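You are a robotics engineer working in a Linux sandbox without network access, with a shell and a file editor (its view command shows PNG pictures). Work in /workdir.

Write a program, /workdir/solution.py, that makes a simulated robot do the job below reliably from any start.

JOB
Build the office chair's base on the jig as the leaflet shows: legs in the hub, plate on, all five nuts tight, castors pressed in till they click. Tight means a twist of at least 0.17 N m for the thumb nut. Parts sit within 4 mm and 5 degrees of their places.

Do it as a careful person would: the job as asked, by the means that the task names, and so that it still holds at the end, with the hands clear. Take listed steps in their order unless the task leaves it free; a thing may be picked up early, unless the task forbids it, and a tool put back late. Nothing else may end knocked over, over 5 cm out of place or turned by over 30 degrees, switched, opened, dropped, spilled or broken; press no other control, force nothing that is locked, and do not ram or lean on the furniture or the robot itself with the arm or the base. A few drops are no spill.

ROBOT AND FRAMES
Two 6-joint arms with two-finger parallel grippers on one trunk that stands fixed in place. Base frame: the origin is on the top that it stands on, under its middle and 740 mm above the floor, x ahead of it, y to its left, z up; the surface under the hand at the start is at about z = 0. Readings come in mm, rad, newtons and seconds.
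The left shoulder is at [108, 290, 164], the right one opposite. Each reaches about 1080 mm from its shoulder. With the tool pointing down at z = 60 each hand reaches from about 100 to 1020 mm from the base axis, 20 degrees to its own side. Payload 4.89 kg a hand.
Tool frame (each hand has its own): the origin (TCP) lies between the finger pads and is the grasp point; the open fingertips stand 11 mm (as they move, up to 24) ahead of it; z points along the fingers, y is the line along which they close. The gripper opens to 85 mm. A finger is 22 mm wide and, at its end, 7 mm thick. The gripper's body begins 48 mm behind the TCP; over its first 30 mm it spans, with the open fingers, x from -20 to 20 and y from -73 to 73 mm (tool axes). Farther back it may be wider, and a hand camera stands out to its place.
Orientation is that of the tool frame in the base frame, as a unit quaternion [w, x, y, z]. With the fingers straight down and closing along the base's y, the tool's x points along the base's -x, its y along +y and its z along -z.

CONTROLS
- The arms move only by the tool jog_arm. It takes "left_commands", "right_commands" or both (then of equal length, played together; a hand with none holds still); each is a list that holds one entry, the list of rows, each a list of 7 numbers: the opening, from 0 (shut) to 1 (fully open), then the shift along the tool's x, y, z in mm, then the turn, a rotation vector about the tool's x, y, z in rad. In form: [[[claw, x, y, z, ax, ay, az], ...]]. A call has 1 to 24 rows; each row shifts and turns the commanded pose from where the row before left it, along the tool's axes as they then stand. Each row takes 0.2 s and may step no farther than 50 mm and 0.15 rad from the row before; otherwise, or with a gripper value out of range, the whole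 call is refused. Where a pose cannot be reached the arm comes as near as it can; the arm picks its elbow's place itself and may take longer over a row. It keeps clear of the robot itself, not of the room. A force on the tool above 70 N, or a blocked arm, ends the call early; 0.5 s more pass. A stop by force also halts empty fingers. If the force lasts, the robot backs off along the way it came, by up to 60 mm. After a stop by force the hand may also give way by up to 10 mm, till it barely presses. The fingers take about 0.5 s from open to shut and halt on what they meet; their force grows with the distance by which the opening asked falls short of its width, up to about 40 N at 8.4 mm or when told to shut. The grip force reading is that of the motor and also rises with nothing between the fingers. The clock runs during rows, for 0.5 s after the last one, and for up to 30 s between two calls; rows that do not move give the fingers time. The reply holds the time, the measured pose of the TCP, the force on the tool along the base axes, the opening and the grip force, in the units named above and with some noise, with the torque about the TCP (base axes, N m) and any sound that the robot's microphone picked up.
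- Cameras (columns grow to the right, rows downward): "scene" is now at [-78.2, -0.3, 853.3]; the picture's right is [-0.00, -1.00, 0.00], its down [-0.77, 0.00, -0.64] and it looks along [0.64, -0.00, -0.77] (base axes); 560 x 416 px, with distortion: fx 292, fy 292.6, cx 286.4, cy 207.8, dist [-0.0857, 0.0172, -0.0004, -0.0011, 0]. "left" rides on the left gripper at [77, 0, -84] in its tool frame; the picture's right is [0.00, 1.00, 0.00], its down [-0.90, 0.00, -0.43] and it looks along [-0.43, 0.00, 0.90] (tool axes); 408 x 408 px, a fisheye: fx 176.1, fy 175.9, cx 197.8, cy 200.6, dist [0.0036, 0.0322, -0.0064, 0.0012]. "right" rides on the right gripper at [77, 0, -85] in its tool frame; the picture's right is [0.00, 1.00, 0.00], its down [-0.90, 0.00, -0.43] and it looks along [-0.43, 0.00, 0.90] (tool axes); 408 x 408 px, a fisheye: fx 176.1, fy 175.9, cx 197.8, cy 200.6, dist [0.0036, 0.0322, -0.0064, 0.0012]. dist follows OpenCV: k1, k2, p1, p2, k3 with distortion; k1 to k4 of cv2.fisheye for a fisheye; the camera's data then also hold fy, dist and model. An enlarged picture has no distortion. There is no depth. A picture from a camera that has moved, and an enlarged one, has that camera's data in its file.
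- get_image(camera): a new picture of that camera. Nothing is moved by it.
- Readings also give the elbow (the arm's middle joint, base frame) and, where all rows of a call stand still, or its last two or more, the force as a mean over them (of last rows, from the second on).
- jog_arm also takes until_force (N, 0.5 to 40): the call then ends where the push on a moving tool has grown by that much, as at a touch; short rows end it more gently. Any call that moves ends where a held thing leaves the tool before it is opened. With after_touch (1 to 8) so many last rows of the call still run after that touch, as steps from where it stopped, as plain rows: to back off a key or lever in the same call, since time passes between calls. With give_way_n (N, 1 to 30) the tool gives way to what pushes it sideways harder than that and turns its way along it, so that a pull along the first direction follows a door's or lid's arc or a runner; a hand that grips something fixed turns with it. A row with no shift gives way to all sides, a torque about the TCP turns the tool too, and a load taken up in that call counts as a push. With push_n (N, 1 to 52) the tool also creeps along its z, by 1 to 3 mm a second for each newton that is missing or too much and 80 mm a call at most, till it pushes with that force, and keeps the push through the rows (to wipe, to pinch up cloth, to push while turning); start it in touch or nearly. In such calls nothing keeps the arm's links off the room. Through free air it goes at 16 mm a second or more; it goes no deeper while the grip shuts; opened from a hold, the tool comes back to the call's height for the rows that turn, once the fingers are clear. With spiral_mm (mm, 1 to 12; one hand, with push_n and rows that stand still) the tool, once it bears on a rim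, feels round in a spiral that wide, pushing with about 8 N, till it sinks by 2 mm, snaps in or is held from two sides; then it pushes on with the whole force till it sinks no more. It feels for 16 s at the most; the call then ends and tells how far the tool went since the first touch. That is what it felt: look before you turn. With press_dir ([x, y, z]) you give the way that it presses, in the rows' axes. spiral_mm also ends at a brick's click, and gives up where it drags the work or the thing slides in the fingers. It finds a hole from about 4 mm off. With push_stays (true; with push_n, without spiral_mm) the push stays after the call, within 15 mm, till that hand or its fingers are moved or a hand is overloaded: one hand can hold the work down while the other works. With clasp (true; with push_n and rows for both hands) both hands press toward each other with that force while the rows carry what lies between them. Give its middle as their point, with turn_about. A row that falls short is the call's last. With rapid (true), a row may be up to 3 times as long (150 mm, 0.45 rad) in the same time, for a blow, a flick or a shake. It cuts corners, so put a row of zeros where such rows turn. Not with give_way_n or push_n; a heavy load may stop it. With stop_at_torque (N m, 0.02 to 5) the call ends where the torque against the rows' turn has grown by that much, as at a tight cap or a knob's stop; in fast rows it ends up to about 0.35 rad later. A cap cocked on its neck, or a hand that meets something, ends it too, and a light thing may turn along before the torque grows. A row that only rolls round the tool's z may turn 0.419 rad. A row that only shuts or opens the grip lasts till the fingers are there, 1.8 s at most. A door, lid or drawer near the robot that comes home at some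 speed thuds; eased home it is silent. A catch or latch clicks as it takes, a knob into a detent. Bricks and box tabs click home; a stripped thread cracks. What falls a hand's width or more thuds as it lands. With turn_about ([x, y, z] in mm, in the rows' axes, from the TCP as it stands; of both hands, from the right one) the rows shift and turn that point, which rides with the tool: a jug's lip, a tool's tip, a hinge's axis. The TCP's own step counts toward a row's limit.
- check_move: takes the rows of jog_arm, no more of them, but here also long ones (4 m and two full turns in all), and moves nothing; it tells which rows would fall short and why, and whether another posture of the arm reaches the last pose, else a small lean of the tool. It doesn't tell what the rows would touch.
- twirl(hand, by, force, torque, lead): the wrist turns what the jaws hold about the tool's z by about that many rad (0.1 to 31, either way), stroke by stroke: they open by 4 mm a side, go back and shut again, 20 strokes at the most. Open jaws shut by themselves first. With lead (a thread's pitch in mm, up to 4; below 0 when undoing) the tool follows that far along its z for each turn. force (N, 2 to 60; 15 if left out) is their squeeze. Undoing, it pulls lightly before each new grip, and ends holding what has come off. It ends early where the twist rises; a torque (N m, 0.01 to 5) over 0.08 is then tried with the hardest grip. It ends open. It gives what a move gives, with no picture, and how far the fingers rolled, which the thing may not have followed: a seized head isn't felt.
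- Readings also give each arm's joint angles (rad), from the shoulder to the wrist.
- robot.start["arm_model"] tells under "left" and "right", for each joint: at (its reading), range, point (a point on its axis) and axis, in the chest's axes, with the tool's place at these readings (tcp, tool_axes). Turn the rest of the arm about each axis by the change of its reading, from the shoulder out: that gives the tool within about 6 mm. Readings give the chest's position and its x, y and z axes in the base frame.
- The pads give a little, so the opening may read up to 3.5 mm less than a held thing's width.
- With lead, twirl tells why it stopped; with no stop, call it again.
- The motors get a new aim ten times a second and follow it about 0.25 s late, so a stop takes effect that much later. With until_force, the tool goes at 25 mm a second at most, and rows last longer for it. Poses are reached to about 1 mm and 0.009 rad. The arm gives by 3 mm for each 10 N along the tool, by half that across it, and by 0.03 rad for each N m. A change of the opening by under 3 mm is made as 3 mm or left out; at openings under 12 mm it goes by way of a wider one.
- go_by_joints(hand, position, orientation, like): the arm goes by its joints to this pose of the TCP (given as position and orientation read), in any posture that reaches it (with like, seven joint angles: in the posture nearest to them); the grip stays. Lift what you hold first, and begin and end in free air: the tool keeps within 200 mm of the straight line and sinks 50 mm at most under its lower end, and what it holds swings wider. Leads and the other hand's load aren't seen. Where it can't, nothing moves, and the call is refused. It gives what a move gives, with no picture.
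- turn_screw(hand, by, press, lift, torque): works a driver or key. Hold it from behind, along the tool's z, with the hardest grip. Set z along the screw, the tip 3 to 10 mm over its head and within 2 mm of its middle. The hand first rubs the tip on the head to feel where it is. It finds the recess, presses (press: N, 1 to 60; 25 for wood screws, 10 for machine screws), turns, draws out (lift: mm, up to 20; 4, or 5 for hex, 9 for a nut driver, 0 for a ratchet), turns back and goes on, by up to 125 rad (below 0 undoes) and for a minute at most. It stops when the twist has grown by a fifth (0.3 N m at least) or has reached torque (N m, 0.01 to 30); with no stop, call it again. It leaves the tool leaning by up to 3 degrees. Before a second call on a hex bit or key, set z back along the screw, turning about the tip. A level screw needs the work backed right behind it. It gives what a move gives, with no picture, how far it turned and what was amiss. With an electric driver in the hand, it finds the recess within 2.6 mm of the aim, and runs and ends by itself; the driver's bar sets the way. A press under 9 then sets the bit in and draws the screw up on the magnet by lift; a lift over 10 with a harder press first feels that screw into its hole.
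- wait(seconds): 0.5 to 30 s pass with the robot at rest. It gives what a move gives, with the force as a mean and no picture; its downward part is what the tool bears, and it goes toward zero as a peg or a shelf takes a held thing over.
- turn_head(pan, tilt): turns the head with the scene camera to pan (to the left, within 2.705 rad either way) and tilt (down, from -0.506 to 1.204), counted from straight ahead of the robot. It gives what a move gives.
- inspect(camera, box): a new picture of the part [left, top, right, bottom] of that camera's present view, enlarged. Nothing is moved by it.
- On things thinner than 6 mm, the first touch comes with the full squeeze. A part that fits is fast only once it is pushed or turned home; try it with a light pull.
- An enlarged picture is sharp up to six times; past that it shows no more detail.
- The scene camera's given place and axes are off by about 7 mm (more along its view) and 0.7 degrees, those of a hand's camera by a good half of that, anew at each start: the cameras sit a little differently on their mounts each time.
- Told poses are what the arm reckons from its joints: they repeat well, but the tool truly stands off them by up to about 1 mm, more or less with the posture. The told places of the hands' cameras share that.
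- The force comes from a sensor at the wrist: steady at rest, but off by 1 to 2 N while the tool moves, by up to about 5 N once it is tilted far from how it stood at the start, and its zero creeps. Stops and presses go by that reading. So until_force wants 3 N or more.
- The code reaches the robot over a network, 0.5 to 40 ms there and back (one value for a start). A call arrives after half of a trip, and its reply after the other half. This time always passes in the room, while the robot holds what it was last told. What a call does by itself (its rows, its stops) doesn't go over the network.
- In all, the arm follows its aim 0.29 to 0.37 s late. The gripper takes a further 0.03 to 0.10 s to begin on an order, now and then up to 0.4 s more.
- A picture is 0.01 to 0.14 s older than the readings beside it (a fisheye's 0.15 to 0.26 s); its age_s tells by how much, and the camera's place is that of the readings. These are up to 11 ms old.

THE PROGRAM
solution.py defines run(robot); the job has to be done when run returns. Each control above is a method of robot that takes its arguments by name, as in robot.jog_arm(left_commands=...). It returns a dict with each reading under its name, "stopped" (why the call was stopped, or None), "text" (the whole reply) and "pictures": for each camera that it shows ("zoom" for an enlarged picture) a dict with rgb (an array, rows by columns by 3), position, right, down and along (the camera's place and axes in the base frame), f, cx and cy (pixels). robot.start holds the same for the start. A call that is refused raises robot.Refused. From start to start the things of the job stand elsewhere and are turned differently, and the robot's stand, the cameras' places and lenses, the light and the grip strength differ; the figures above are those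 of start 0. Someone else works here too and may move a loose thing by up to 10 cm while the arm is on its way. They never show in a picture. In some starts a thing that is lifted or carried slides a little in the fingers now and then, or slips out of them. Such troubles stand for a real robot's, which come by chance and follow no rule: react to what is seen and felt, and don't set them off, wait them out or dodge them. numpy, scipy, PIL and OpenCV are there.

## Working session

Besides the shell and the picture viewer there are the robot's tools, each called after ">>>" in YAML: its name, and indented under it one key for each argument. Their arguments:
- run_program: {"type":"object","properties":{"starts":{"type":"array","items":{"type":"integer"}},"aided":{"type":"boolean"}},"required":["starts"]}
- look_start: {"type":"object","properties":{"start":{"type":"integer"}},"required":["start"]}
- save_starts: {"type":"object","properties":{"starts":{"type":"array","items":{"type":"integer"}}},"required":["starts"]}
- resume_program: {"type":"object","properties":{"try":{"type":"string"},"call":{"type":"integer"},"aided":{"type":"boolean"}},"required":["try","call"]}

Start 0 reads:
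time: 0.0
left_position: [489.9, 434.6, 357.7]
left_orientation: [0.0, 0.001, 1.0, 0.0]
left_ft_force: [0.0, 0.0, 0.0]
left_ft_torque: [0.0, 0.0, 0.0]
left_gripper_width: 85.3
left_grasp_force: 0.1
left_joint angles: [-0.351, -0.197, 0.0, 1.719, 1.524, 1.571, -0.353]
left_elbow: [-16.0, 384.9, 581.0]
right_position: [653.5, -281.6, 272.7]
right_orientation: [0.001, 0.0, 1.0, 0.0]
right_ft_force: [0.0, 0.0, 0.0]
right_ft_torque: [0.0, 0.0, 0.0]
right_gripper_width: 85.3
right_grasp_force: 0.0
right_joint angles: [0.007, 0.255, 0.0, 1.473, 1.728, 1.571, 0.007]
right_elbow: [166.9, -412.2, 575.0]
chest position: [0.1, 0.0, 163.8]
chest axes: [[1.0, 0.0, 0.0], [0.0, 1.0, 0.0], [0.0, 0.0, 1.0]]
head pan, tilt: [-0.003, 0.88]
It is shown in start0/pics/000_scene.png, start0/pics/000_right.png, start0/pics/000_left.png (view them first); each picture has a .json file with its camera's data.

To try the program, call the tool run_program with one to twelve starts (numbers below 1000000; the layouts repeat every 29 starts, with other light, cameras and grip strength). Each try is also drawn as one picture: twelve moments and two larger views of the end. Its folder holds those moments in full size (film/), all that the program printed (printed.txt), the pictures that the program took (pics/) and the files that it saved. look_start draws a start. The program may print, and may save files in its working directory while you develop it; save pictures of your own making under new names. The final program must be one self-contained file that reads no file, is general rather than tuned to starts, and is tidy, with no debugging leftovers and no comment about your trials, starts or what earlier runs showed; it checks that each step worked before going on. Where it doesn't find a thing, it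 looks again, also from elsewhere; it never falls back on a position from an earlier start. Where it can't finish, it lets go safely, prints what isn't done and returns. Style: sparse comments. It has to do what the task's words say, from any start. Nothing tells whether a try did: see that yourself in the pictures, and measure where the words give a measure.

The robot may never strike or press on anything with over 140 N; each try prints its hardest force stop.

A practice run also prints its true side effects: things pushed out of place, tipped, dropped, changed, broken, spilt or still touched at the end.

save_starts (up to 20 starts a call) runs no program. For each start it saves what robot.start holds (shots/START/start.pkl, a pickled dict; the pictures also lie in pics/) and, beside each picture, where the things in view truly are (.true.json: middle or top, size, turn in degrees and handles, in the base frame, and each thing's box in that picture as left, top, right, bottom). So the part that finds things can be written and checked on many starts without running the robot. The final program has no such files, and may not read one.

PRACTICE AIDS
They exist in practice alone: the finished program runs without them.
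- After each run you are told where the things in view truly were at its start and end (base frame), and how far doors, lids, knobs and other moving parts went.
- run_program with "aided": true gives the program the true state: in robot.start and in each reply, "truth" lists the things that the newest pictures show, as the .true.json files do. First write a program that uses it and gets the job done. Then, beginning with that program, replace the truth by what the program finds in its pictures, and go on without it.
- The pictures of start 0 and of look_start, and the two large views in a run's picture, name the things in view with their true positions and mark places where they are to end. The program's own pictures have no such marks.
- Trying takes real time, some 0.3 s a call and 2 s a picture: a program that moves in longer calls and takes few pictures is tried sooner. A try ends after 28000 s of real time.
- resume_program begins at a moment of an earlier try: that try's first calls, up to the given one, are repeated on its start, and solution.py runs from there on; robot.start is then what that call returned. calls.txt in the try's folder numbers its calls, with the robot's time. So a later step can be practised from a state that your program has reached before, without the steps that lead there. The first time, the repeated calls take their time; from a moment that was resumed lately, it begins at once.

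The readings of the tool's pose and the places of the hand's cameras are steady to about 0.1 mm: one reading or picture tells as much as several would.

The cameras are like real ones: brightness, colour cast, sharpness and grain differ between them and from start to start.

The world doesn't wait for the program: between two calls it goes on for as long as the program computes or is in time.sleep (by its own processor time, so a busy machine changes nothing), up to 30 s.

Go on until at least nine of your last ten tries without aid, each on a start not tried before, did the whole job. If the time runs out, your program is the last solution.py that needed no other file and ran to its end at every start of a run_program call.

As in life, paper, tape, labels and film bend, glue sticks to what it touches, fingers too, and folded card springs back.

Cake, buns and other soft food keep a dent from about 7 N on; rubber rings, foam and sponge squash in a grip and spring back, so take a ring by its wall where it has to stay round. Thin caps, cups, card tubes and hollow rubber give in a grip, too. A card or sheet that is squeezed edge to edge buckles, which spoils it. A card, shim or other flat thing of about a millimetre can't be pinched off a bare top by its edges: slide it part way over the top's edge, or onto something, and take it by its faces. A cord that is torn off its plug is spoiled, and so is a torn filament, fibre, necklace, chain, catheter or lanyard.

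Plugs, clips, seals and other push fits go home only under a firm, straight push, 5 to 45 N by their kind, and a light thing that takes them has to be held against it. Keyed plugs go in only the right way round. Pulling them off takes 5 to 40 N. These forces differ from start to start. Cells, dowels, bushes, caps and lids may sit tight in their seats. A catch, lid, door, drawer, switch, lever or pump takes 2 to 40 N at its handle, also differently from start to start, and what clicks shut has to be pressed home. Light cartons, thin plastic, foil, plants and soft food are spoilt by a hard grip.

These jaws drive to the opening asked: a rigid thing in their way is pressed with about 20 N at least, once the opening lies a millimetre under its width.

```bash
cd /workdir; ls -laR . | head -50; cat start0/pics/*.json; nproc; free -g; python3 -c "import numpy, scipy, cv2, PIL; print(numpy.__version__, scipy.__version__, cv2.__version__, PIL.__version__)"; python3 --version
```

```text
.:
total 16
drwxr-xr-x  4 agent agent 4096 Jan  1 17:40 .
drwxr-xr-x 22 root  root  4096 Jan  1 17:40 ..
drwxr-xr-x  2 agent agent 4096 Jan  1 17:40 pics
drwxr-xr-x  3 agent agent 4096 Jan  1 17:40 start0

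./pics:
total 8
drwxr-xr-x 2 agent agent 4096 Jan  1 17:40 .
drwxr-xr-x 4 agent agent 4096 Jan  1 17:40 ..

./start0:
total 12
drwxr-xr-x 3 agent agent 4096 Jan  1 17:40 .
drwxr-xr-x 4 agent agent 4096 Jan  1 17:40 ..
drwxr-xr-x 2 agent agent 4096 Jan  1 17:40 pics

./start0/pics:
total 752
drwxr-xr-x 2 agent agent   4096 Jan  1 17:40 .
drwxr-xr-x 3 agent agent   4096 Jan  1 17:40 ..
-rw-r--r-- 1 agent agent    268 Jan  1  1970 000_left.json
-rw-r--r-- 1 agent agent 248312 Jan  1  1970 000_left.png
-rw-r--r-- 1 agent agent    269 Jan  1  1970 000_right.json
-rw-r--r-- 1 agent agent 200722 Jan  1  1970 000_right.png
-rw-r--r-- 1 agent agent    272 Jan  1  1970 000_scene.json
-rw-r--r-- 1 agent agent 292223 Jan  1  1970 000_scene.png
{"position": [412.0, 434.7, 443.0], "right": [0.0001, 1.0, -0.0014], "down": [0.9027, 0.0006, 0.4303], "along": [0.4303, -0.0013, -0.9027], "f": 176.1, "cx": 197.8, "cy": 200.6, "fy": 175.9, "dist": [0.0036, 0.0322, -0.0064, 0.0012], "model": "fisheye", "age_s": 0.19}{"position": [576.3, -282.1, 356.9], "right": [-0.0013, 1.0, -0.0015], "down": [0.9024, 0.0018, 0.431], "along": [0.431, -0.0007, -0.9024], "f": 176.1, "cx": 197.8, "cy": 200.6, "fy": 175.9, "dist": [0.0036, 0.0322, -0.0064, 0.0012], "model": "fisheye", "age_s": 0.238}{"position": [-78.2, -0.3, 853.3], "right": [-0.0036, -1.0, 0.0], "down": [-0.7705, 0.0028, -0.6374], "along": [0.6374, -0.0023, -0.7705], "f": 292.0, "cx": 286.4, "cy": 207.8, "fy": 292.6, "dist": [-0.0857, 0.0172, -0.0004, -0.0011, 0], "model": "radial", "age_s": 0.041}2
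               total        used        free      shared  buff/cache   available
Mem:               3           0           3           0           0           3
Swap:              0           0           0
2.3.5 1.16.1 4.12.0 12.3.0
Python 3.13.15
```

View /workdir/start0/pics/000_scene.png

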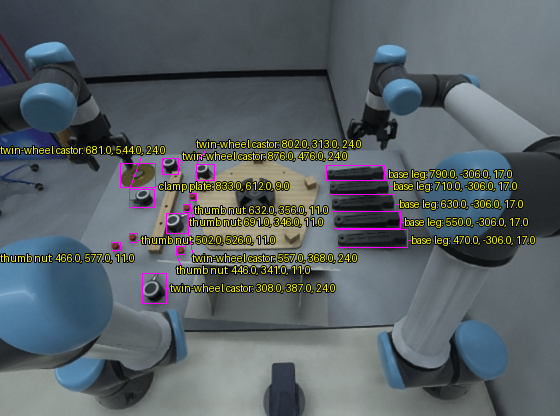

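View /workdir/start0/pics/000_right.png

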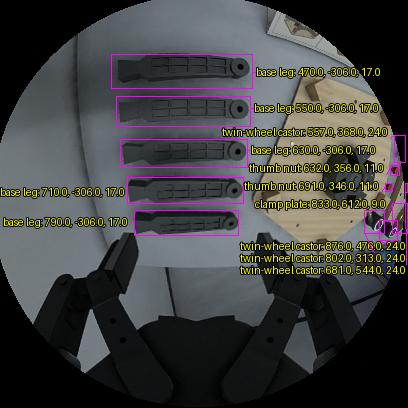

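View /workdir/start0/pics/000_left.png

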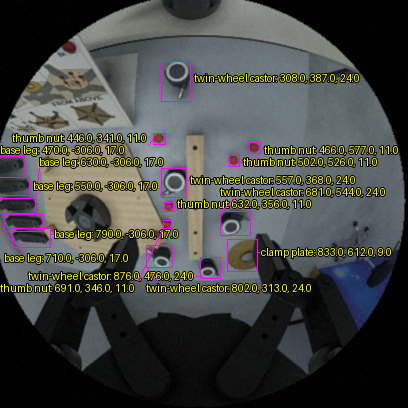

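>>> save_starts:
  starts: [0,1,2,3,4,5,6,7,8,9]

```text
shots/0: start.pkl, pics/000_scene.true.json, pics/000_right.true.json, pics/000_left.true.json
shots/1: start.pkl, pics/000_scene.true.json, pics/000_right.true.json, pics/000_left.true.json
shots/2: start.pkl, pics/000_scene.true.json, pics/000_right.true.json, pics/000_left.true.json
shots/3: start.pkl, pics/000_scene.true.json, pics/000_right.true.json, pics/000_left.true.json
shots/4: start.pkl, pics/000_scene.true.json, pics/000_right.true.json, pics/000_left.true.json
shots/5: start.pkl, pics/000_scene.true.json, pics/000_right.true.json, pics/000_left.true.json
shots/6: start.pkl, pics/000_scene.true.json, pics/000_right.true.json, pics/000_left.true.json
shots/7: start.pkl, pics/000_scene.true.json, pics/000_right.true.json, pics/000_left.true.json
shots/8: start.pkl, pics/000_scene.true.json, pics/000_right.true.json, pics/000_left.true.json
shots/9: start.pkl, pics/000_scene.true.json, pics/000_right.true.json, pics/000_left.true.json
```

>>> look_start:
  start: 1

```text
time: 0.0
left_position: [576.2, 342.5, 304.8]
left_orientation: [0.0, 0.0, 1.0, 0.0]
left_ft_force: [0.0, 0.0, 0.0]
left_ft_torque: [0.0, 0.0, 0.0]
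left_gripper_width: 85.2
left_grasp_force: 0.1
left_joint angles: [-0.112, 0.035, 0.0, 1.642, 1.677, 1.571, -0.112]
left_elbow: [75.0, 415.0, 589.0]
right_position: [542.8, -140.1, 339.6]
right_orientation: [0.0, 0.001, 1.0, 0.001]
right_ft_force: [0.0, 0.0, 0.0]
right_ft_torque: [0.0, 0.0, 0.0]
right_gripper_width: 85.2
right_grasp_force: 0.1
right_joint angles: [0.283, 0.117, 0.0, 1.464, 1.581, 1.569, 0.283]
right_elbow: [106.0, -399.0, 585.9]
chest position: [0.0, -0.0, 164.0]
chest axes: [[1.0, 0.0, 0.0], [0.0, 1.0, 0.0], [0.0, 0.0, 1.0]]
head pan, tilt: [-0.093, 0.799]
pictures: runs/002_start1/pics/000_scene.png, runs/002_start1/pics/000_right.png, runs/002_start1/pics/000_left.png
```

```bash
cd /workdir; cat shots/0/pics/000_scene.true.json; echo; python3 -c "
import pickle
d=pickle.load(open('shots/0/start.pkl','rb'))
for k,v in d.items():
    if k=='pictures':
        for c,p in v.items():
            print(c,{a:(b if a!='rgb' else b.shape) for a,b in p.items()})
    else: print(k,':',v)
"
```

```text
{"time_s": 0.0, "things": [{"name": "base leg", "centre": [790.0, -306.0, 17.0], "size": [232.0, 48.0, 62.0], "yaw": 90.0, "tilt": 10, "foot_top_z": [-33.0, 67.0], "box": [326, 165, 384, 180]}, {"name": "base leg", "centre": [710.0, -306.0, 17.0], "size": [232.0, 48.0, 62.0], "yaw": 90.0, "tilt": 10, "foot_top_z": [-33.0, 67.0], "box": [329, 180, 389, 194]}, {"name": "base leg", "centre": [630.0, -306.0, 17.0], "size": [232.0, 48.0, 62.0], "yaw": 90.0, "tilt": 10, "foot_top_z": [-33.0, 67.0], "box": [331, 194, 395, 211]}, {"name": "base leg", "centre": [550.0, -306.0, 17.0], "size": [232.0, 48.0, 62.0], "yaw": 90.0, "tilt": 10, "foot_top_z": [-33.0, 67.0], "box": [333, 211, 400, 228]}, {"name": "base leg", "centre": [470.0, -306.0, 17.0], "size": [232.0, 48.0, 62.0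], "yaw": 90.0, "tilt": 10, "foot_top_z": [-33.0, 67.0], "box": [337, 229, 407, 247]}, {"name": "clamp plate", "centre": [833.0, 612.0, 9.0], "size": [148.0, 148.0, 17.0], "yaw": 4.0, "tilt": 0, "foot_top_z": [0.0, 17.0], "box": [120, 163, 155, 187]}, {"name": "twin-wheel castor", "centre": [876.0, 476.0, 24.0], "size": [57.0, 48.0, 82.0], "yaw": -68.0, "tilt": 90, "foot_top_z": [0.0, 48.0], "box": [162, 158, 178, 174]}, {"name": "thumb nut", "centre": [632.0, 356.0, 11.0], "size": [24.0, 24.0, 21.0], "yaw": -167.0, "tilt": 0, "foot_top_z": [0.0, 21.0], "box": [183, 204, 190, 211]}, {"name": "twin-wheel castor", "centre": [308.0, 387.0, 24.0], "size": [57.0, 48.0, 82.0], "yaw": -107.0, "tilt": 90, "foot_top_z": [0.0, 48.0], "box": [142, 273, 166, 303]}, {"name": "thumb nut", "centre": [466.0, 577.0, 11.0], "size": [24.0, 24.0, 21.0], "yaw": -141.0, "tilt": 0, "foot_top_z": [0.0, 21.0], "box": [111, 242, 120, 250]}, {"name": "twin-wheel castor", "centre": [802.0, 313.0, 24.0], "size": [57.0, 48.0, 82.0], "yaw": 127.0, "tilt": 90, "foot_top_z": [0.0, 48.0], "box": [196, 164, 214, 180]}, {"name": "thumb nut", "centre": [502.0, 526.0, 11.0], "size": [24.0, 24.0, 21.0], "yaw": -102.0, "tilt": 0, "foot_top_z": [0.0, 21.0], "box": [129, 233, 137, 242]}, {"name": "twin-wheel castor", "centre": [681.0, 544.0, 24.0], "size": [57.0, 48.0, 82.0], "yaw": -8.0, "tilt": 90, "foot_top_z": [0.0, 48.0], "box": [129, 189, 154, 207]}, {"name": "thumb nut", "centre": [691.0, 346.0, 11.0], "size": [24.0, 24.0, 21.0], "yaw": 41.0, "tilt": 0, "foot_top_z": [0.0, 21.0], "box": [189, 193, 196, 200]}, {"name": "twin-wheel castor", "centre": [557.0, 368.0, 24.0], "size": [57.0, 48.0, 82.0], "yaw": -153.0, "tilt": 90, "foot_top_z": [0.0, 48.0], "box": [166, 213, 188, 233]}, {"name": "thumb nut", "centre":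 [446.0, 341.0, 11.0], "size": [24.0, 24.0, 21.0], "yaw": -142.0, "tilt": 0, "foot_top_z": [0.0, 21.0], "box": [176, 246, 185, 254]}]}
stopped : None
text : time: 0.0
left_position: [489.9, 434.6, 357.7]
left_orientation: [0.0, 0.001, 1.0, 0.0]
left_ft_force: [0.0, 0.0, 0.0]
left_ft_torque: [0.0, 0.0, 0.0]
left_gripper_width: 85.3
left_grasp_force: 0.1
left_joint angles: [-0.351, -0.197, 0.0, 1.719, 1.524, 1.571, -0.353]
left_elbow: [-16.0, 384.9, 581.0]
right_position: [653.5, -281.6, 272.7]
right_orientation: [0.001, 0.0, 1.0, 0.0]
right_ft_force: [0.0, 0.0, 0.0]
right_ft_torque: [0.0, 0.0, 0.0]
right_gripper_width: 85.3
right_grasp_force: 0.0
right_joint angles: [0.007, 0.255, 0.0, 1.473, 1.728, 1.571, 0.007]
right_elbow: [166.9, -412.2, 575.0]
chest position: [0.1, 0.0, 163.8]
chest axes: [[1.0, 0.0, 0.0], [0.0, 1.0, 0.0], [0.0, 0.0, 1.0]]
head pan, tilt: [-0.003, 0.88]
time : 0.0
left_position : [489.9, 434.6, 357.7]
left_orientation : [0.0, 0.001, 1.0, 0.0]
left_ft_force : [0.0, 0.0, 0.0]
left_ft_torque : [0.0, 0.0, 0.0]
left_gripper_width : 85.3
left_grasp_force : 0.1
left_joint angles : [-0.351, -0.197, 0.0, 1.719, 1.524, 1.571, -0.353]
left_elbow : [-16.0, 384.9, 581.0]
right_position : [653.5, -281.6, 272.7]
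right_orientation : [0.001, 0.0, 1.0, 0.0]
right_ft_force : [0.0, 0.0, 0.0]
right_ft_torque : [0.0, 0.0, 0.0]
right_gripper_width : 85.3
right_grasp_force : 0.0
right_joint angles : [0.007, 0.255, 0.0, 1.473, 1.728, 1.571, 0.007]
right_elbow : [166.9, -412.2, 575.0]
chest position : [0.1, 0.0, 163.8]
chest axes : [[1.0, 0.0, 0.0], [0.0, 1.0, 0.0], [0.0, 0.0, 1.0]]
head pan, tilt : [-0.003, 0.88]
scene {'position': array([-7.820e+01, -3.000e-01,  8.533e+02]), 'right': array([-0.0036, -1.    ,  0.    ]), 'down': array([-0.7705,  0.0028, -0.6374]), 'along': array([ 0.6374, -0.0023, -0.7705]), 'f': 292.0, 'cx': 286.4, 'cy': 207.8, 'fy': 292.6, 'dist': array([-0.0857,  0.0172, -0.0004, -0.0011,  0.    ]), 'model': 'radial', 'age_s': 0.041, 'rgb': (416, 560, 3)}
right {'position': array([ 576.3, -282.1,  356.9]), 'right': array([-0.0013,  1.    , -0.0015]), 'down': array([0.9024, 0.0018, 0.431 ]), 'along': array([ 4.310e-01, -7.000e-04, -9.024e-01]), 'f': 176.1, 'cx': 197.8, 'cy': 200.6, 'fy': 175.9, 'dist': array([ 0.0036,  0.0322, -0.0064,  0.0012]), 'model': 'fisheye', 'age_s': 0.238, 'rgb': (408, 408, 3)}
left {'position': array([412. , 434.7, 443. ]), 'right': array([ 1.0e-04,  1.0e+00, -1.4e-03]), 'down': array([9.027e-01, 6.000e-04, 4.303e-01]), 'along': array([ 0.4303, -0.0013, -0.9027]), 'f': 176.1, 'cx': 197.8, 'cy': 200.6, 'fy': 175.9, 'dist': array([ 0.0036,  0.0322, -0.0064,  0.0012]), 'model': 'fisheye', 'age_s': 0.19, 'rgb': (408, 408, 3)}
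arm_model : {'left': {'at': [-0.35081, -0.1967, 0.0, 1.7195, 1.5235, 1.57062, -0.35291], 'range': [[-2.96706, 2.96706], [-1.65806, 1.95477], [0.0, 0.0], [0.03491, 2.86234], [-1.15192, 4.76475], [-2.96706, 2.96706], [-3.05433, 3.05433]], 'point': [[60.0, 420.0, 0.0], [107.4, 290.4, 0.0], [107.4, 290.4, 0.0], [-15.6, 384.9, 416.8], [352.1, 519.4, 435.6], [395.8, 400.2, 435.6], [489.7, 434.6, 335.7]], 'axis': [[0.0, 0.0, -1.0], [-0.3437, 0.9391, 0.0], [0.0, 0.0, 0.0], [-0.3437, 0.9391, 0.0], [0.3437, -0.9391, 0.0], [0.9391, 0.3437, 0.0006], [-0.0006, -0.0001, 1.0]], 'slides': [False, False, False, False, False, False, False], 'tcp': [489.8, 434.6, 193.6], 'tool_axes': [[-1.0, 0.002, -0.0006], [0.002, 1.0, 0.0001], [0.0006, 0.0001, -1.0]]}, 'right': {'at': [0.00698, 0.25429, 0.0, 1.47253, 1.72823, 1.57062, 0.00733], 'range': [[-2.96706, 2.96706], [-1.65806, 1.95477], [0.0, 0.0], [0.03491, 2.86234], [-1.15192, 4.76475], [-2.96706, 2.96706], [-3.05433, 3.05433]], 'point': [[60.0, -420.0, 0.0], [59.0, -282.0, 0.0], [59.0, -282.0, 0.0], [166.9, -412.2, 411.4], [554.1, -409.5, 350.4], [553.2, -282.5, 350.4], [653.3, -281.8, 250.6]], 'axis': [[0.0, 0.0, 1.0], [-0.007, 1.0, 0.0], [0.0, 0.0, 0.0], [-0.007, 1.0, 0.0], [0.007, -1.0, 0.0], [-1.0, -0.007, -0.0014], [0.0014, 0.0001, -1.0]], 'slides': [False, False, False, False, False, False, False], 'tcp': [653.5, -281.8, 108.5], 'tool_axes': [[-1.0, 0.0003, -0.0014], [0.0003, 1.0, 0.0001], [0.0014, 0.0001, -1.0]]}}
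```

```bash
cd /workdir; python3 -c "
from PIL import Image
W=Image.new('RGB',(560*3,416*3))
for i in range(9):
    W.paste(Image.open(f'shots/{i}/pics/000_scene.png'),((i%3)*560,(i//3)*416))
W.save('pics/m.png')
"
```

```text
(no output)
```

View /workdir/pics/m.png

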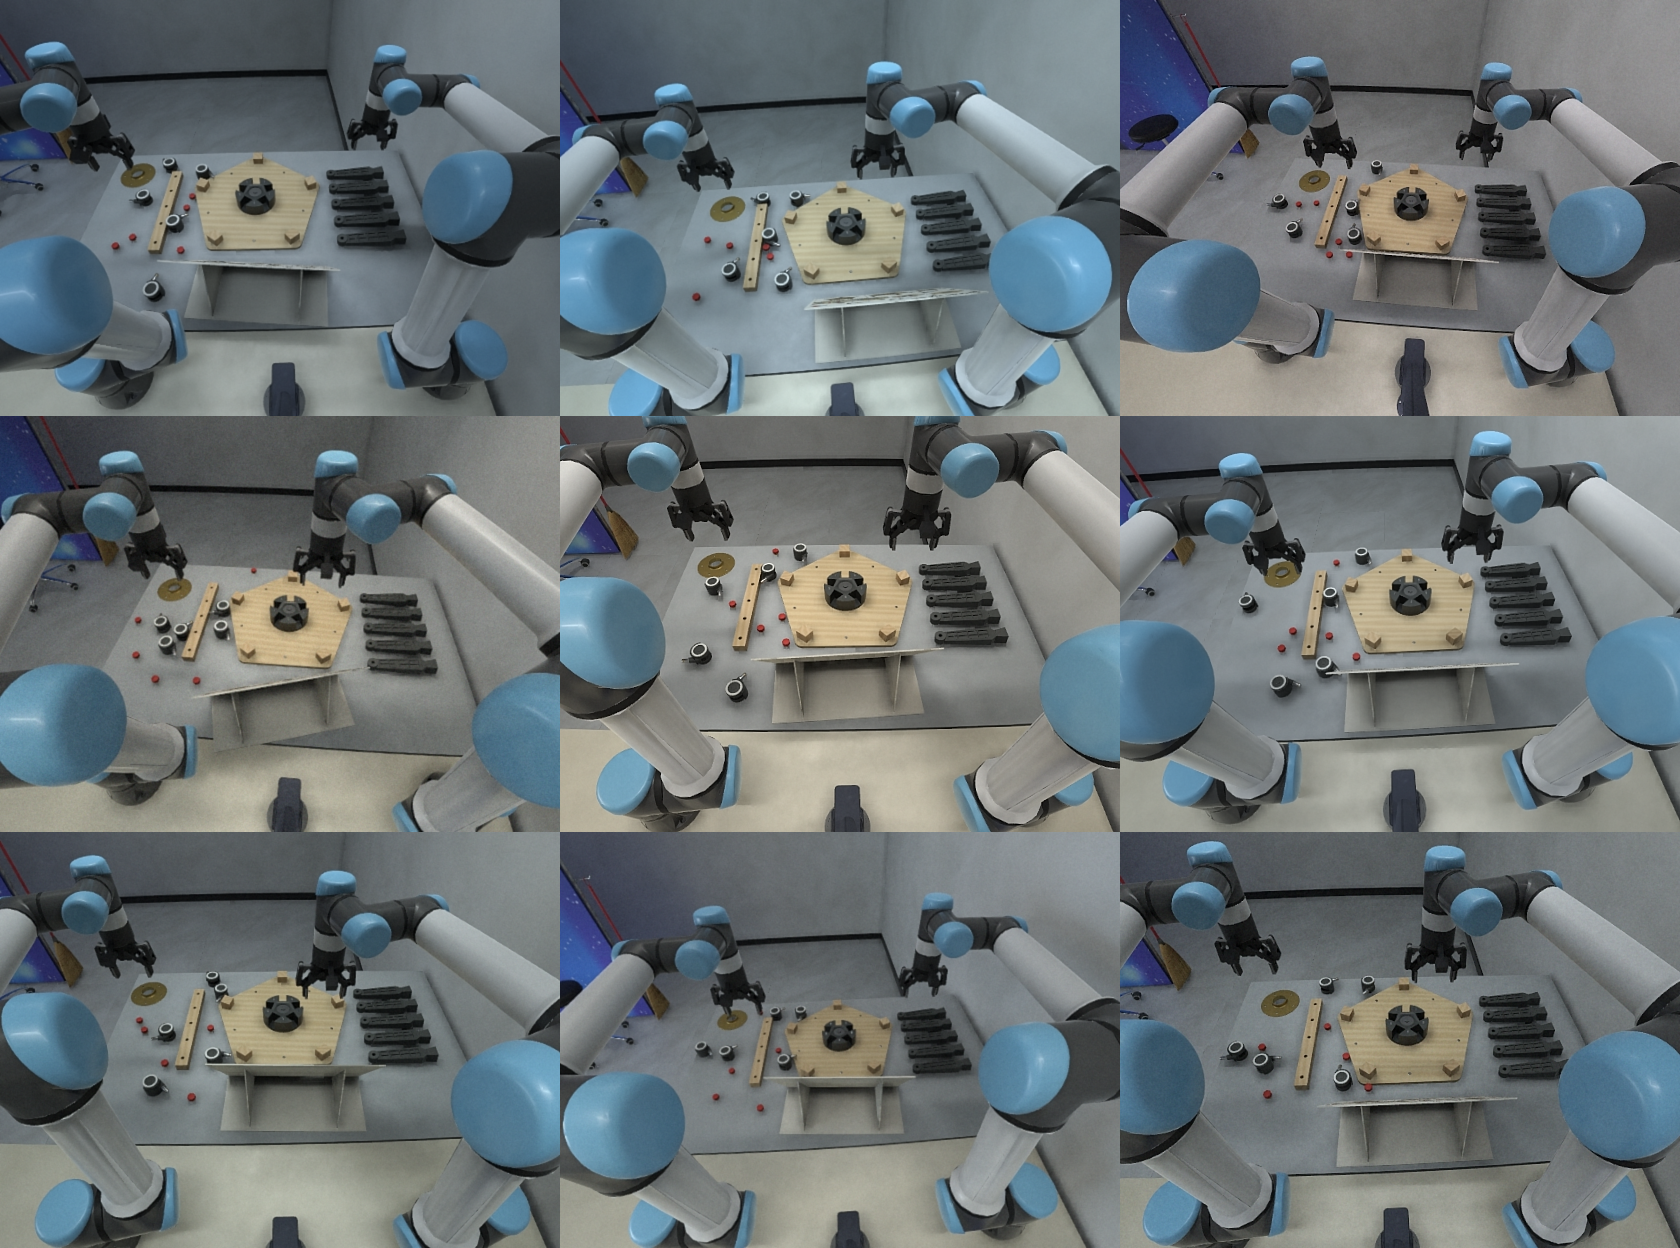

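```bash
cd /workdir; cat > truth.py <<'E'
import json,sys,glob
def things(s):
    out={}
    for c in ('scene','left','right'):
        for t in json.load(open(f'shots/{s}/pics/000_{c}.true.json'))['things']:
            out[(t['name'],tuple(t.get('centre',t.get('top',[0]))))]=t
    return [out[k] for k in sorted(out)]
if __name__=='__main__':
    for s in sys.argv[1:]:
        print('start',s)
        for t in things(s):
            print('  ',{k:v for k,v in t.items() if k not in('box',)})
E
python3 truth.py 0 1 2 3
```

```text
start 0
   {'name': 'base leg', 'centre': [470.0, -306.0, 17.0], 'size': [232.0, 48.0, 62.0], 'yaw': 90.0, 'tilt': 10, 'foot_top_z': [-33.0, 67.0]}
   {'name': 'base leg', 'centre': [550.0, -306.0, 17.0], 'size': [232.0, 48.0, 62.0], 'yaw': 90.0, 'tilt': 10, 'foot_top_z': [-33.0, 67.0]}
   {'name': 'base leg', 'centre': [630.0, -306.0, 17.0], 'size': [232.0, 48.0, 62.0], 'yaw': 90.0, 'tilt': 10, 'foot_top_z': [-33.0, 67.0]}
   {'name': 'base leg', 'centre': [710.0, -306.0, 17.0], 'size': [232.0, 48.0, 62.0], 'yaw': 90.0, 'tilt': 10, 'foot_top_z': [-33.0, 67.0]}
   {'name': 'base leg', 'centre': [790.0, -306.0, 17.0], 'size': [232.0, 48.0, 62.0], 'yaw': 90.0, 'tilt': 10, 'foot_top_z': [-33.0, 67.0]}
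   {'name': 'clamp plate', 'centre': [833.0, 612.0, 9.0], 'size': [148.0, 148.0, 17.0], 'yaw': 4.0, 'tilt': 0, 'foot_top_z': [0.0, 17.0]}
   {'name': 'thumb nut', 'centre': [446.0, 341.0, 11.0], 'size': [24.0, 24.0, 21.0], 'yaw': -142.0, 'tilt': 0, 'foot_top_z': [0.0, 21.0]}
   {'name': 'thumb nut', 'centre': [466.0, 577.0, 11.0], 'size': [24.0, 24.0, 21.0], 'yaw': -141.0, 'tilt': 0, 'foot_top_z': [0.0, 21.0]}
   {'name': 'thumb nut', 'centre': [502.0, 526.0, 11.0], 'size': [24.0, 24.0, 21.0], 'yaw': -102.0, 'tilt': 0, 'foot_top_z': [0.0, 21.0]}
   {'name': 'thumb nut', 'centre': [632.0, 356.0, 11.0], 'size': [24.0, 24.0, 21.0], 'yaw': -167.0, 'tilt': 0, 'foot_top_z': [0.0, 21.0]}
   {'name': 'thumb nut', 'centre': [691.0, 346.0, 11.0], 'size': [24.0, 24.0, 21.0], 'yaw': 41.0, 'tilt': 0, 'foot_top_z': [0.0, 21.0]}
   {'name': 'twin-wheel castor', 'centre': [308.0, 387.0, 24.0], 'size': [57.0, 48.0, 82.0], 'yaw': -107.0, 'tilt': 90, 'foot_top_z': [0.0, 48.0]}
   {'name': 'twin-wheel castor', 'centre': [557.0, 368.0, 24.0], 'size': [57.0, 48.0, 82.0], 'yaw': -153.0, 'tilt': 90, 'foot_top_z': [0.0, 48.0]}
   {'name': 'twin-wheel castor', 'centre': [681.0, 544.0, 24.0], 'size': [57.0, 48.0, 82.0], 'yaw': -8.0, 'tilt': 90, 'foot_top_z': [0.0, 48.0]}
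   {'name': 'twin-wheel castor', 'centre': [802.0, 313.0, 24.0], 'size': [57.0, 48.0, 82.0], 'yaw': 127.0, 'tilt': 90, 'foot_top_z': [0.0, 48.0]}
   {'name': 'twin-wheel castor', 'centre': [876.0, 476.0, 24.0], 'size': [57.0, 48.0, 82.0], 'yaw': -68.0, 'tilt': 90, 'foot_top_z': [0.0, 48.0]}
start 1
   {'name': 'base leg', 'centre': [420.0, -456.0, 17.0], 'size': [232.0, 48.0, 62.0], 'yaw': 90.0, 'tilt': 10, 'foot_top_z': [-33.0, 67.0]}
   {'name': 'base leg', 'centre': [500.0, -456.0, 17.0], 'size': [232.0, 48.0, 62.0], 'yaw': 90.0, 'tilt': 10, 'foot_top_z': [-33.0, 67.0]}
   {'name': 'base leg', 'centre': [580.0, -456.0, 17.0], 'size': [232.0, 48.0, 62.0], 'yaw': 90.0, 'tilt': 10, 'foot_top_z': [-33.0, 67.0]}
   {'name': 'base leg', 'centre': [660.0, -456.0, 17.0], 'size': [232.0, 48.0, 62.0], 'yaw': 90.0, 'tilt': 10, 'foot_top_z': [-33.0, 67.0]}
   {'name': 'base leg', 'centre': [740.0, -456.0, 17.0], 'size': [232.0, 48.0, 62.0], 'yaw': 90.0, 'tilt': 10, 'foot_top_z': [-33.0, 67.0]}
   {'name': 'clamp plate', 'centre': [784.0, 434.0, 9.0], 'size': [148.0, 148.0, 17.0], 'yaw': 79.0, 'tilt': 0, 'foot_top_z': [0.0, 17.0]}
   {'name': 'thumb nut', 'centre': [376.0, 455.0, 11.0], 'size': [24.0, 24.0, 21.0], 'yaw': 68.0, 'tilt': 0, 'foot_top_z': [0.0, 21.0]}
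   {'name': 'thumb nut', 'centre': [515.0, 224.0, 11.0], 'size': [24.0, 24.0, 21.0], 'yaw': 42.0, 'tilt': 0, 'foot_top_z': [0.0, 21.0]}
   {'name': 'thumb nut', 'centre': [556.0, 243.0, 11.0], 'size': [24.0, 24.0, 21.0], 'yaw': 21.0, 'tilt': 0, 'foot_top_z': [0.0, 21.0]}
   {'name': 'thumb nut', 'centre': [577.0, 382.0, 11.0], 'size': [24.0, 24.0, 21.0], 'yaw': 62.0, 'tilt': 0, 'foot_top_z': [0.0, 21.0]}
   {'name': 'thumb nut', 'centre': [611.0, 474.0, 11.0], 'size': [24.0, 24.0, 21.0], 'yaw': -64.0, 'tilt': 0, 'foot_top_z': [0.0, 21.0]}
   {'name': 'twin-wheel castor', 'centre': [413.0, 159.0, 24.0], 'size': [57.0, 48.0, 82.0], 'yaw': -135.0, 'tilt': 90, 'foot_top_z': [0.0, 48.0]}
   {'name': 'twin-wheel castor', 'centre': [466.0, 342.0, 24.0], 'size': [57.0, 48.0, 82.0], 'yaw': -129.0, 'tilt': 90, 'foot_top_z': [0.0, 48.0]}
   {'name': 'twin-wheel castor', 'centre': [590.0, 219.0, 24.0], 'size': [57.0, 48.0, 82.0], 'yaw': -27.0, 'tilt': 90, 'foot_top_z': [0.0, 48.0]}
   {'name': 'twin-wheel castor', 'centre': [790.0, 125.0, 24.0], 'size': [57.0, 48.0, 82.0], 'yaw': 171.0, 'tilt': 90, 'foot_top_z': [0.0, 48.0]}
   {'name': 'twin-wheel castor', 'centre': [807.0, 289.0, 24.0], 'size': [57.0, 48.0, 82.0], 'yaw': -36.0, 'tilt': 90, 'foot_top_z': [0.0, 48.0]}
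start 2
   {'name': 'base leg', 'centre': [420.0, -356.0, 17.0], 'size': [232.0, 48.0, 62.0], 'yaw': 90.0, 'tilt': 10, 'foot_top_z': [-33.0, 67.0]}
   {'name': 'base leg', 'centre': [500.0, -356.0, 17.0], 'size': [232.0, 48.0, 62.0], 'yaw': 90.0, 'tilt': 10, 'foot_top_z': [-33.0, 67.0]}
   {'name': 'base leg', 'centre': [580.0, -356.0, 17.0], 'size': [232.0, 48.0, 62.0], 'yaw': 90.0, 'tilt': 10, 'foot_top_z': [-33.0, 67.0]}
   {'name': 'base leg', 'centre': [660.0, -356.0, 17.0], 'size': [232.0, 48.0, 62.0], 'yaw': 90.0, 'tilt': 10, 'foot_top_z': [-33.0, 67.0]}
   {'name': 'base leg', 'centre': [740.0, -356.0, 17.0], 'size': [232.0, 48.0, 62.0], 'yaw': 90.0, 'tilt': 10, 'foot_top_z': [-33.0, 67.0]}
   {'name': 'clamp plate', 'centre': [752.0, 520.0, 9.0], 'size': [148.0, 148.0, 17.0], 'yaw': -90.0, 'tilt': 0, 'foot_top_z': [0.0, 17.0]}
   {'name': 'thumb nut', 'centre': [358.0, 335.0, 11.0], 'size': [24.0, 24.0, 21.0], 'yaw': 17.0, 'tilt': 0, 'foot_top_z': [0.0, 21.0]}
   {'name': 'thumb nut', 'centre': [365.0, 260.0, 11.0], 'size': [24.0, 24.0, 21.0], 'yaw': -81.0, 'tilt': 0, 'foot_top_z': [0.0, 21.0]}
   {'name': 'thumb nut', 'centre': [417.0, 313.0, 11.0], 'size': [24.0, 24.0, 21.0], 'yaw': -89.0, 'tilt': 0, 'foot_top_z': [0.0, 21.0]}
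   {'name': 'thumb nut', 'centre': [591.0, 538.0, 11.0], 'size': [24.0, 24.0, 21.0], 'yaw': 74.0, 'tilt': 0, 'foot_top_z': [0.0, 21.0]}
   {'name': 'thumb nut', 'centre': [604.0, 460.0, 11.0], 'size': [24.0, 24.0, 21.0], 'yaw': -121.0, 'tilt': 0, 'foot_top_z': [0.0, 21.0]}
   {'name': 'twin-wheel castor', 'centre': [455.0, 252.0, 24.0], 'size': [57.0, 48.0, 82.0], 'yaw': -99.0, 'tilt': 90, 'foot_top_z': [0.0, 48.0]}
   {'name': 'twin-wheel castor', 'centre': [461.0, 495.0, 24.0], 'size': [57.0, 48.0, 82.0], 'yaw': -125.0, 'tilt': 90, 'foot_top_z': [0.0, 48.0]}
   {'name': 'twin-wheel castor', 'centre': [589.0, 282.0, 24.0], 'size': [57.0, 48.0, 82.0], 'yaw': -135.0, 'tilt': 90, 'foot_top_z': [0.0, 48.0]}
   {'name': 'twin-wheel castor', 'centre': [591.0, 634.0, 24.0], 'size': [57.0, 48.0, 82.0], 'yaw': 2.0, 'tilt': 90, 'foot_top_z': [0.0, 48.0]}
   {'name': 'twin-wheel castor', 'centre': [829.0, 226.0, 24.0], 'size': [57.0, 48.0, 82.0], 'yaw': 91.0, 'tilt': 90, 'foot_top_z': [0.0, 48.0]}
start 3
   {'name': 'base leg', 'centre': [470.0, -356.0, 17.0], 'size': [232.0, 48.0, 62.0], 'yaw': 90.0, 'tilt': 10, 'foot_top_z': [-33.0, 67.0]}
   {'name': 'base leg', 'centre': [550.0, -356.0, 17.0], 'size': [232.0, 48.0, 62.0], 'yaw': 90.0, 'tilt': 10, 'foot_top_z': [-33.0, 67.0]}
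   {'name': 'base leg', 'centre': [630.0, -356.0, 17.0], 'size': [232.0, 48.0, 62.0], 'yaw': 90.0, 'tilt': 10, 'foot_top_z': [-33.0, 67.0]}
   {'name': 'base leg', 'centre': [710.0, -356.0, 17.0], 'size': [232.0, 48.0, 62.0], 'yaw': 90.0, 'tilt': 10, 'foot_top_z': [-33.0, 67.0]}
   {'name': 'base leg', 'centre': [790.0, -356.0, 17.0], 'size': [232.0, 48.0, 62.0], 'yaw': 90.0, 'tilt': 10, 'foot_top_z': [-33.0, 67.0]}
   {'name': 'clamp plate', 'centre': [795.0, 551.0, 9.0], 'size': [148.0, 148.0, 17.0], 'yaw': 67.0, 'tilt': 0, 'foot_top_z': [0.0, 17.0]}
   {'name': 'thumb nut', 'centre': [353.0, 467.0, 11.0], 'size': [24.0, 24.0, 21.0], 'yaw': -148.0, 'tilt': 0, 'foot_top_z': [0.0, 21.0]}
   {'name': 'thumb nut', 'centre': [361.0, 327.0, 11.0], 'size': [24.0, 24.0, 21.0], 'yaw': -77.0, 'tilt': 0, 'foot_top_z': [0.0, 21.0]}
   {'name': 'thumb nut', 'centre': [440.0, 572.0, 11.0], 'size': [24.0, 24.0, 21.0], 'yaw': -11.0, 'tilt': 0, 'foot_top_z': [0.0, 21.0]}
   {'name': 'thumb nut', 'centre': [600.0, 631.0, 11.0], 'size': [24.0, 24.0, 21.0], 'yaw': -106.0, 'tilt': 0, 'foot_top_z': [0.0, 21.0]}
   {'name': 'thumb nut', 'centre': [930.0, 224.0, 11.0], 'size': [24.0, 24.0, 21.0], 'yaw': -148.0, 'tilt': 0, 'foot_top_z': [0.0, 21.0]}
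   {'name': 'twin-wheel castor', 'centre': [472.0, 461.0, 24.0], 'size': [57.0, 48.0, 82.0], 'yaw': 115.0, 'tilt': 90, 'foot_top_z': [0.0, 48.0]}
   {'name': 'twin-wheel castor', 'centre': [558.0, 283.0, 24.0], 'size': [57.0, 48.0, 82.0], 'yaw': 108.0, 'tilt': 90, 'foot_top_z': [0.0, 48.0]}
   {'name': 'twin-wheel castor', 'centre': [558.0, 420.0, 24.0], 'size': [57.0, 48.0, 82.0], 'yaw': -133.0, 'tilt': 90, 'foot_top_z': [0.0, 48.0]}
   {'name': 'twin-wheel castor', 'centre': [591.0, 520.0, 24.0], 'size': [57.0, 48.0, 82.0], 'yaw': -86.0, 'tilt': 90, 'foot_top_z': [0.0, 48.0]}
   {'name': 'twin-wheel castor', 'centre': [676.0, 319.0, 24.0], 'size': [57.0, 48.0, 82.0], 'yaw': 0.0, 'tilt': 90, 'foot_top_z': [0.0, 48.0]}
```

>>> save_starts:
  starts: [10,11,12,13,14,15,16,17]

```text
shots/10: start.pkl, pics/000_scene.true.json, pics/000_right.true.json, pics/000_left.true.json
shots/11: start.pkl, pics/000_scene.true.json, pics/000_right.true.json, pics/000_left.true.json
shots/12: start.pkl, pics/000_scene.true.json, pics/000_right.true.json, pics/000_left.true.json
shots/13: start.pkl, pics/000_scene.true.json, pics/000_right.true.json, pics/000_left.true.json
shots/14: start.pkl, pics/000_scene.true.json, pics/000_right.true.json, pics/000_left.true.json
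shots/15: start.pkl, pics/000_scene.true.json, pics/000_right.true.json, pics/000_left.true.json
shots/16: start.pkl, pics/000_scene.true.json, pics/000_right.true.json, pics/000_left.true.json
shots/17: start.pkl, pics/000_scene.true.json, pics/000_right.true.json, pics/000_left.true.json
```

```bash
mkdir -p /workdir/dev; cd /workdir; cat > dev/x0.py <<'E'
import numpy as np, pickle
from scipy.spatial.transform import Rotation as Rot
from PIL import Image
R0 = np.diag([-1.0, 1.0, -1.0])
def rz(a): return Rot.from_euler('z', a, degrees=True).as_matrix()
def ry(a): return Rot.from_euler('y', a, degrees=True).as_matrix()
def rx(a): return Rot.from_euler('x', a, degrees=True).as_matrix()
def q2R(q): return Rot.from_quat([q[1], q[2], q[3], q[0]]).as_matrix()
class X:
    def __init__(s, robot):
        s.r = robot; s.last = robot.start; s.g = {'left': 1.0, 'right': 1.0}; s.n=0
    def pose(s, h): return np.array(s.last[h + '_position'], float), q2R(s.last[h + '_orientation'])
    def move(s, h, p, R, step=45, astep=0.14, **kw):
        p0, Rc = s.pose(h); p = np.array(p, float)
        rv = Rot.from_matrix(Rc.T @ R).as_rotvec()
        n = int(max(1, np.ceil(np.linalg.norm(p - p0) / step), np.ceil(np.linalg.norm(rv) / astep)))
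        rows = []
        for i in range(n):
            rows.append([s.g[h], *(Rc.T @ (p - p0) / n), *(rv / n)])
            Rc = Rc @ Rot.from_rotvec(rv / n).as_matrix()
        rows = [[float(v) for v in r] for r in rows]
        for i in range(0, n, 24):
            s.last = s.r.jog_arm(**{h + '_commands': [rows[i:i + 24]]}, **kw)
        print('move', h, np.round(p, 1), '->', s.last[h + '_position'], s.last['stopped'], s.last[h+'_joint angles'])
    def shot(s, cam, name, box=None):
        r = s.r.get_image(camera=cam) if box is None else s.r.inspect(camera=cam, box=box)
        pic = r['pictures'][cam if box is None else 'zoom']
        Image.fromarray(pic['rgb']).save(name + '.png')
        pickle.dump(pic, open(name + '.pkl', 'wb'))
        print(name, {k: v for k, v in pic.items() if k != 'rgb'}, pic['rgb'].shape)
        return r
E
cat dev/x0.py > solution.py; cat >> solution.py <<'E'
def run(robot):
    x = X(robot)
    x.shot('scene', 'sc_hub', [180, 140, 330, 260])
    x.move('right', [650, -280, 330], R0)
    print(x.last['text']); print(x.last.keys()); print(x.last['pictures'].keys())
    x.move('left', [600, 300, 350], rz(-80) @ R0)
    x.move('left', [560, 80, 300], rz(-165) @ ry(-20) @ R0)
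    r=x.shot('left', 'leaf')
    print(r['text'])
    r=x.shot('left', 'leaf_z', [80, 80, 320, 320])
    print(r['text'])
    x.move('left', [600, 300, 350], rz(-80) @ R0)
    x.move('left', [700, 80, 230], R0)
    x.shot('left', 'hub')
    x.shot('left', 'hub_z', [140, 70, 260, 190])
    x.move('right', [650, -306, 150], R0)
    x.shot('right', 'legs')
    x.shot('right', 'legs_z', [80, 60, 320, 260])
    x.move('left', [700, 400, 200], R0)
    x.shot('left', 'parts')
    x.move('left', [860, 580, 150], R0)
    x.shot('left', 'plate')
    x.shot('left', 'plate_z', [130, 80, 310, 260])
E
```

```text
(no output)
```

>>> run_program:
  starts: [0]
  aided: true

```text
start 0: the program ran to its end; ended at 19 s after 18 calls; force stops 0; side effects: none; picture: runs/004_start0/film.png
truly, at the start (base frame, mm): base leg middle [790.0, -306.0, 17.0], turned 90.0 degrees; base leg middle [710.0, -306.0, 17.0], turned 90.0 degrees; base leg middle [630.0, -306.0, 17.0], turned 90.0 degrees; base leg middle [550.0, -306.0, 17.0], turned 90.0 degrees; base leg middle [470.0, -306.0, 17.0], turned 90.0 degrees; clamp plate middle [833.0, 612.0, 9.0], turned 4.0 degrees; twin-wheel castor middle [876.0, 476.0, 24.0], turned -68.0 degrees; thumb nut middle [632.0, 356.0, 11.0], turned -167.0 degrees; twin-wheel castor middle [308.0, 387.0, 24.0], turned -107.0 degrees; thumb nut middle [466.0, 577.0, 11.0], turned -141.0 degrees; twin-wheel castor middle [802.0, 313.0, 24.0], turned 127.0 degrees; thumb nut middle [502.0, 526.0, 11.0], turned -102.0 degrees; twin-wheel castor middle [681.0, 544.0, 24.0], turned -8.0 degrees; thumb nut middle [691.0, 346.0, 11.0], turned 41.0 degrees; twin-wheel castor middle [557.0, 368.0, 24.0], turned -153.0 degrees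; thumb nut middle [446.0, 341.0, 11.0], turned -142.0 degrees
truly, at the end (base frame, mm): base leg middle [790.0, -306.0, 17.0], turned 90.0 degrees; base leg middle [710.0, -306.0, 17.0], turned 90.0 degrees; base leg middle [630.0, -306.0, 17.0], turned 90.0 degrees; base leg middle [550.0, -306.0, 17.0], turned 90.0 degrees; base leg middle [470.0, -306.0, 17.0], turned 90.0 degrees; clamp plate middle [833.0, 612.0, 9.0], turned 4.0 degrees; twin-wheel castor middle [876.0, 476.0, 24.0], turned -68.0 degrees; thumb nut middle [632.0, 356.0, 11.0], turned -167.0 degrees; twin-wheel castor middle [308.0, 387.0, 24.0], turned -107.0 degrees; twin-wheel castor middle [802.0, 313.0, 24.0], turned 127.0 degrees; twin-wheel castor middle [681.0, 544.0, 24.0], turned -8.0 degrees; thumb nut middle [691.0, 346.0, 11.0], turned 41.0 degrees; twin-wheel castor middle [557.0, 368.0, 24.0], turned -153.0 degrees; thumb nut middle [446.0, 341.0, 11.0], turned -142.0 degrees
555, 0.0, 1.155, 1.709, 1.573, 0.3]
hub {'position': array([622.5,  80.2, 314.2]), 'right': array([7.e-04, 1.e+00, 2.e-04]), 'down': array([ 9.030e-01, -7.000e-04,  4.297e-01]), 'along': array([ 4.297e-01, -1.000e-04, -9.030e-01]), 'f': 176.1, 'cx': 197.8, 'cy': 200.6, 'fy': 175.9, 'dist': array([ 0.0036,  0.0322, -0.0064,  0.0012]), 'model': 'fisheye', 'age_s': 0.212} (408, 408, 3)
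hub_z {'position': array([622.5,  80.4, 314.2]), 'right': array([ 9.e-04,  1.e+00, -5.e-04]), 'down': array([ 9.028e-01, -6.000e-04,  4.301e-01]), 'along': array([ 4.301e-01, -9.000e-04, -9.028e-01]), 'f': 459.1, 'cx': 195.8, 'cy': 435.5, 'age_s': 0.213} (408, 408, 3)
move right [ 650. -306.  150.] -> [649.0, -305.8, 150.2] None [-0.035, 0.323, 0.0, 1.71, 2.028, 1.569, -0.035]
legs {'position': array([ 572.3, -306.4,  234.9]), 'right': array([-1.5e-03,  1.0e+00,  6.0e-04]), 'down': array([0.9044, 0.0012, 0.4267]), 'along': array([ 0.4267,  0.0013, -0.9044]), 'f': 176.1, 'cx': 197.8, 'cy': 200.6, 'fy': 175.9, 'dist': array([ 0.0036,  0.0322, -0.0064,  0.0012]), 'model': 'fisheye', 'age_s': 0.235} (408, 408, 3)
legs_z {'position': array([ 572.2, -306.4,  234.8]), 'right': array([-1.4e-03,  1.0e+00,  4.0e-04]), 'down': array([0.9044, 0.0012, 0.4268]), 'along': array([ 0.4268,  0.0011, -0.9044]), 'f': 194.3, 'cx': 198.4, 'cy': 283.8, 'age_s': 0.226} (408, 408, 3)
move left [700. 400. 200.] -> [699.6, 400.2, 201.6] None [-0.18, 0.365, 0.0, 1.511, 1.878, 1.573, -0.175]
parts {'position': array([621.8, 399.7, 286.8]), 'right': array([-6.4e-03,  1.0e+00,  5.0e-04]), 'down': array([0.9019, 0.0056, 0.4318]), 'along': array([ 0.4318,  0.0032, -0.902 ]), 'f': 176.1, 'cx': 197.8, 'cy': 200.6, 'fy': 175.9, 'dist': array([ 0.0036,  0.0322, -0.0064,  0.0012]), 'model': 'fisheye', 'age_s': 0.201} (408, 408, 3)
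move left [860. 580. 150.] -> [860.5, 578.9, 149.6] None [-0.36, 0.845, 0.0, 0.862, 1.703, 1.573, -0.365]
plate {'position': array([783.4, 579.3, 235.6]), 'right': array([ 0.003 ,  1.    , -0.0013]), 'down': array([ 0.9053, -0.0021,  0.4247]), 'along': array([ 0.4247, -0.0025, -0.9053]), 'f': 176.1, 'cx': 197.8, 'cy': 200.6, 'fy': 175.9, 'dist': array([ 0.0036,  0.0322, -0.0064,  0.0012]), 'model': 'fisheye', 'age_s': 0.2} (408, 408, 3)
plate_z {'position': array([783.3, 579.2, 235.5]), 'right': array([ 2.9e-03,  1.0e+00, -6.0e-04]), 'down': array([ 0.9049, -0.0023,  0.4257]), 'along': array([ 0.4256, -0.0018, -0.9049]), 'f': 298.6, 'cx': 143.5, 'cy': 285.5, 'age_s': 0.211} (408, 408, 3)
```

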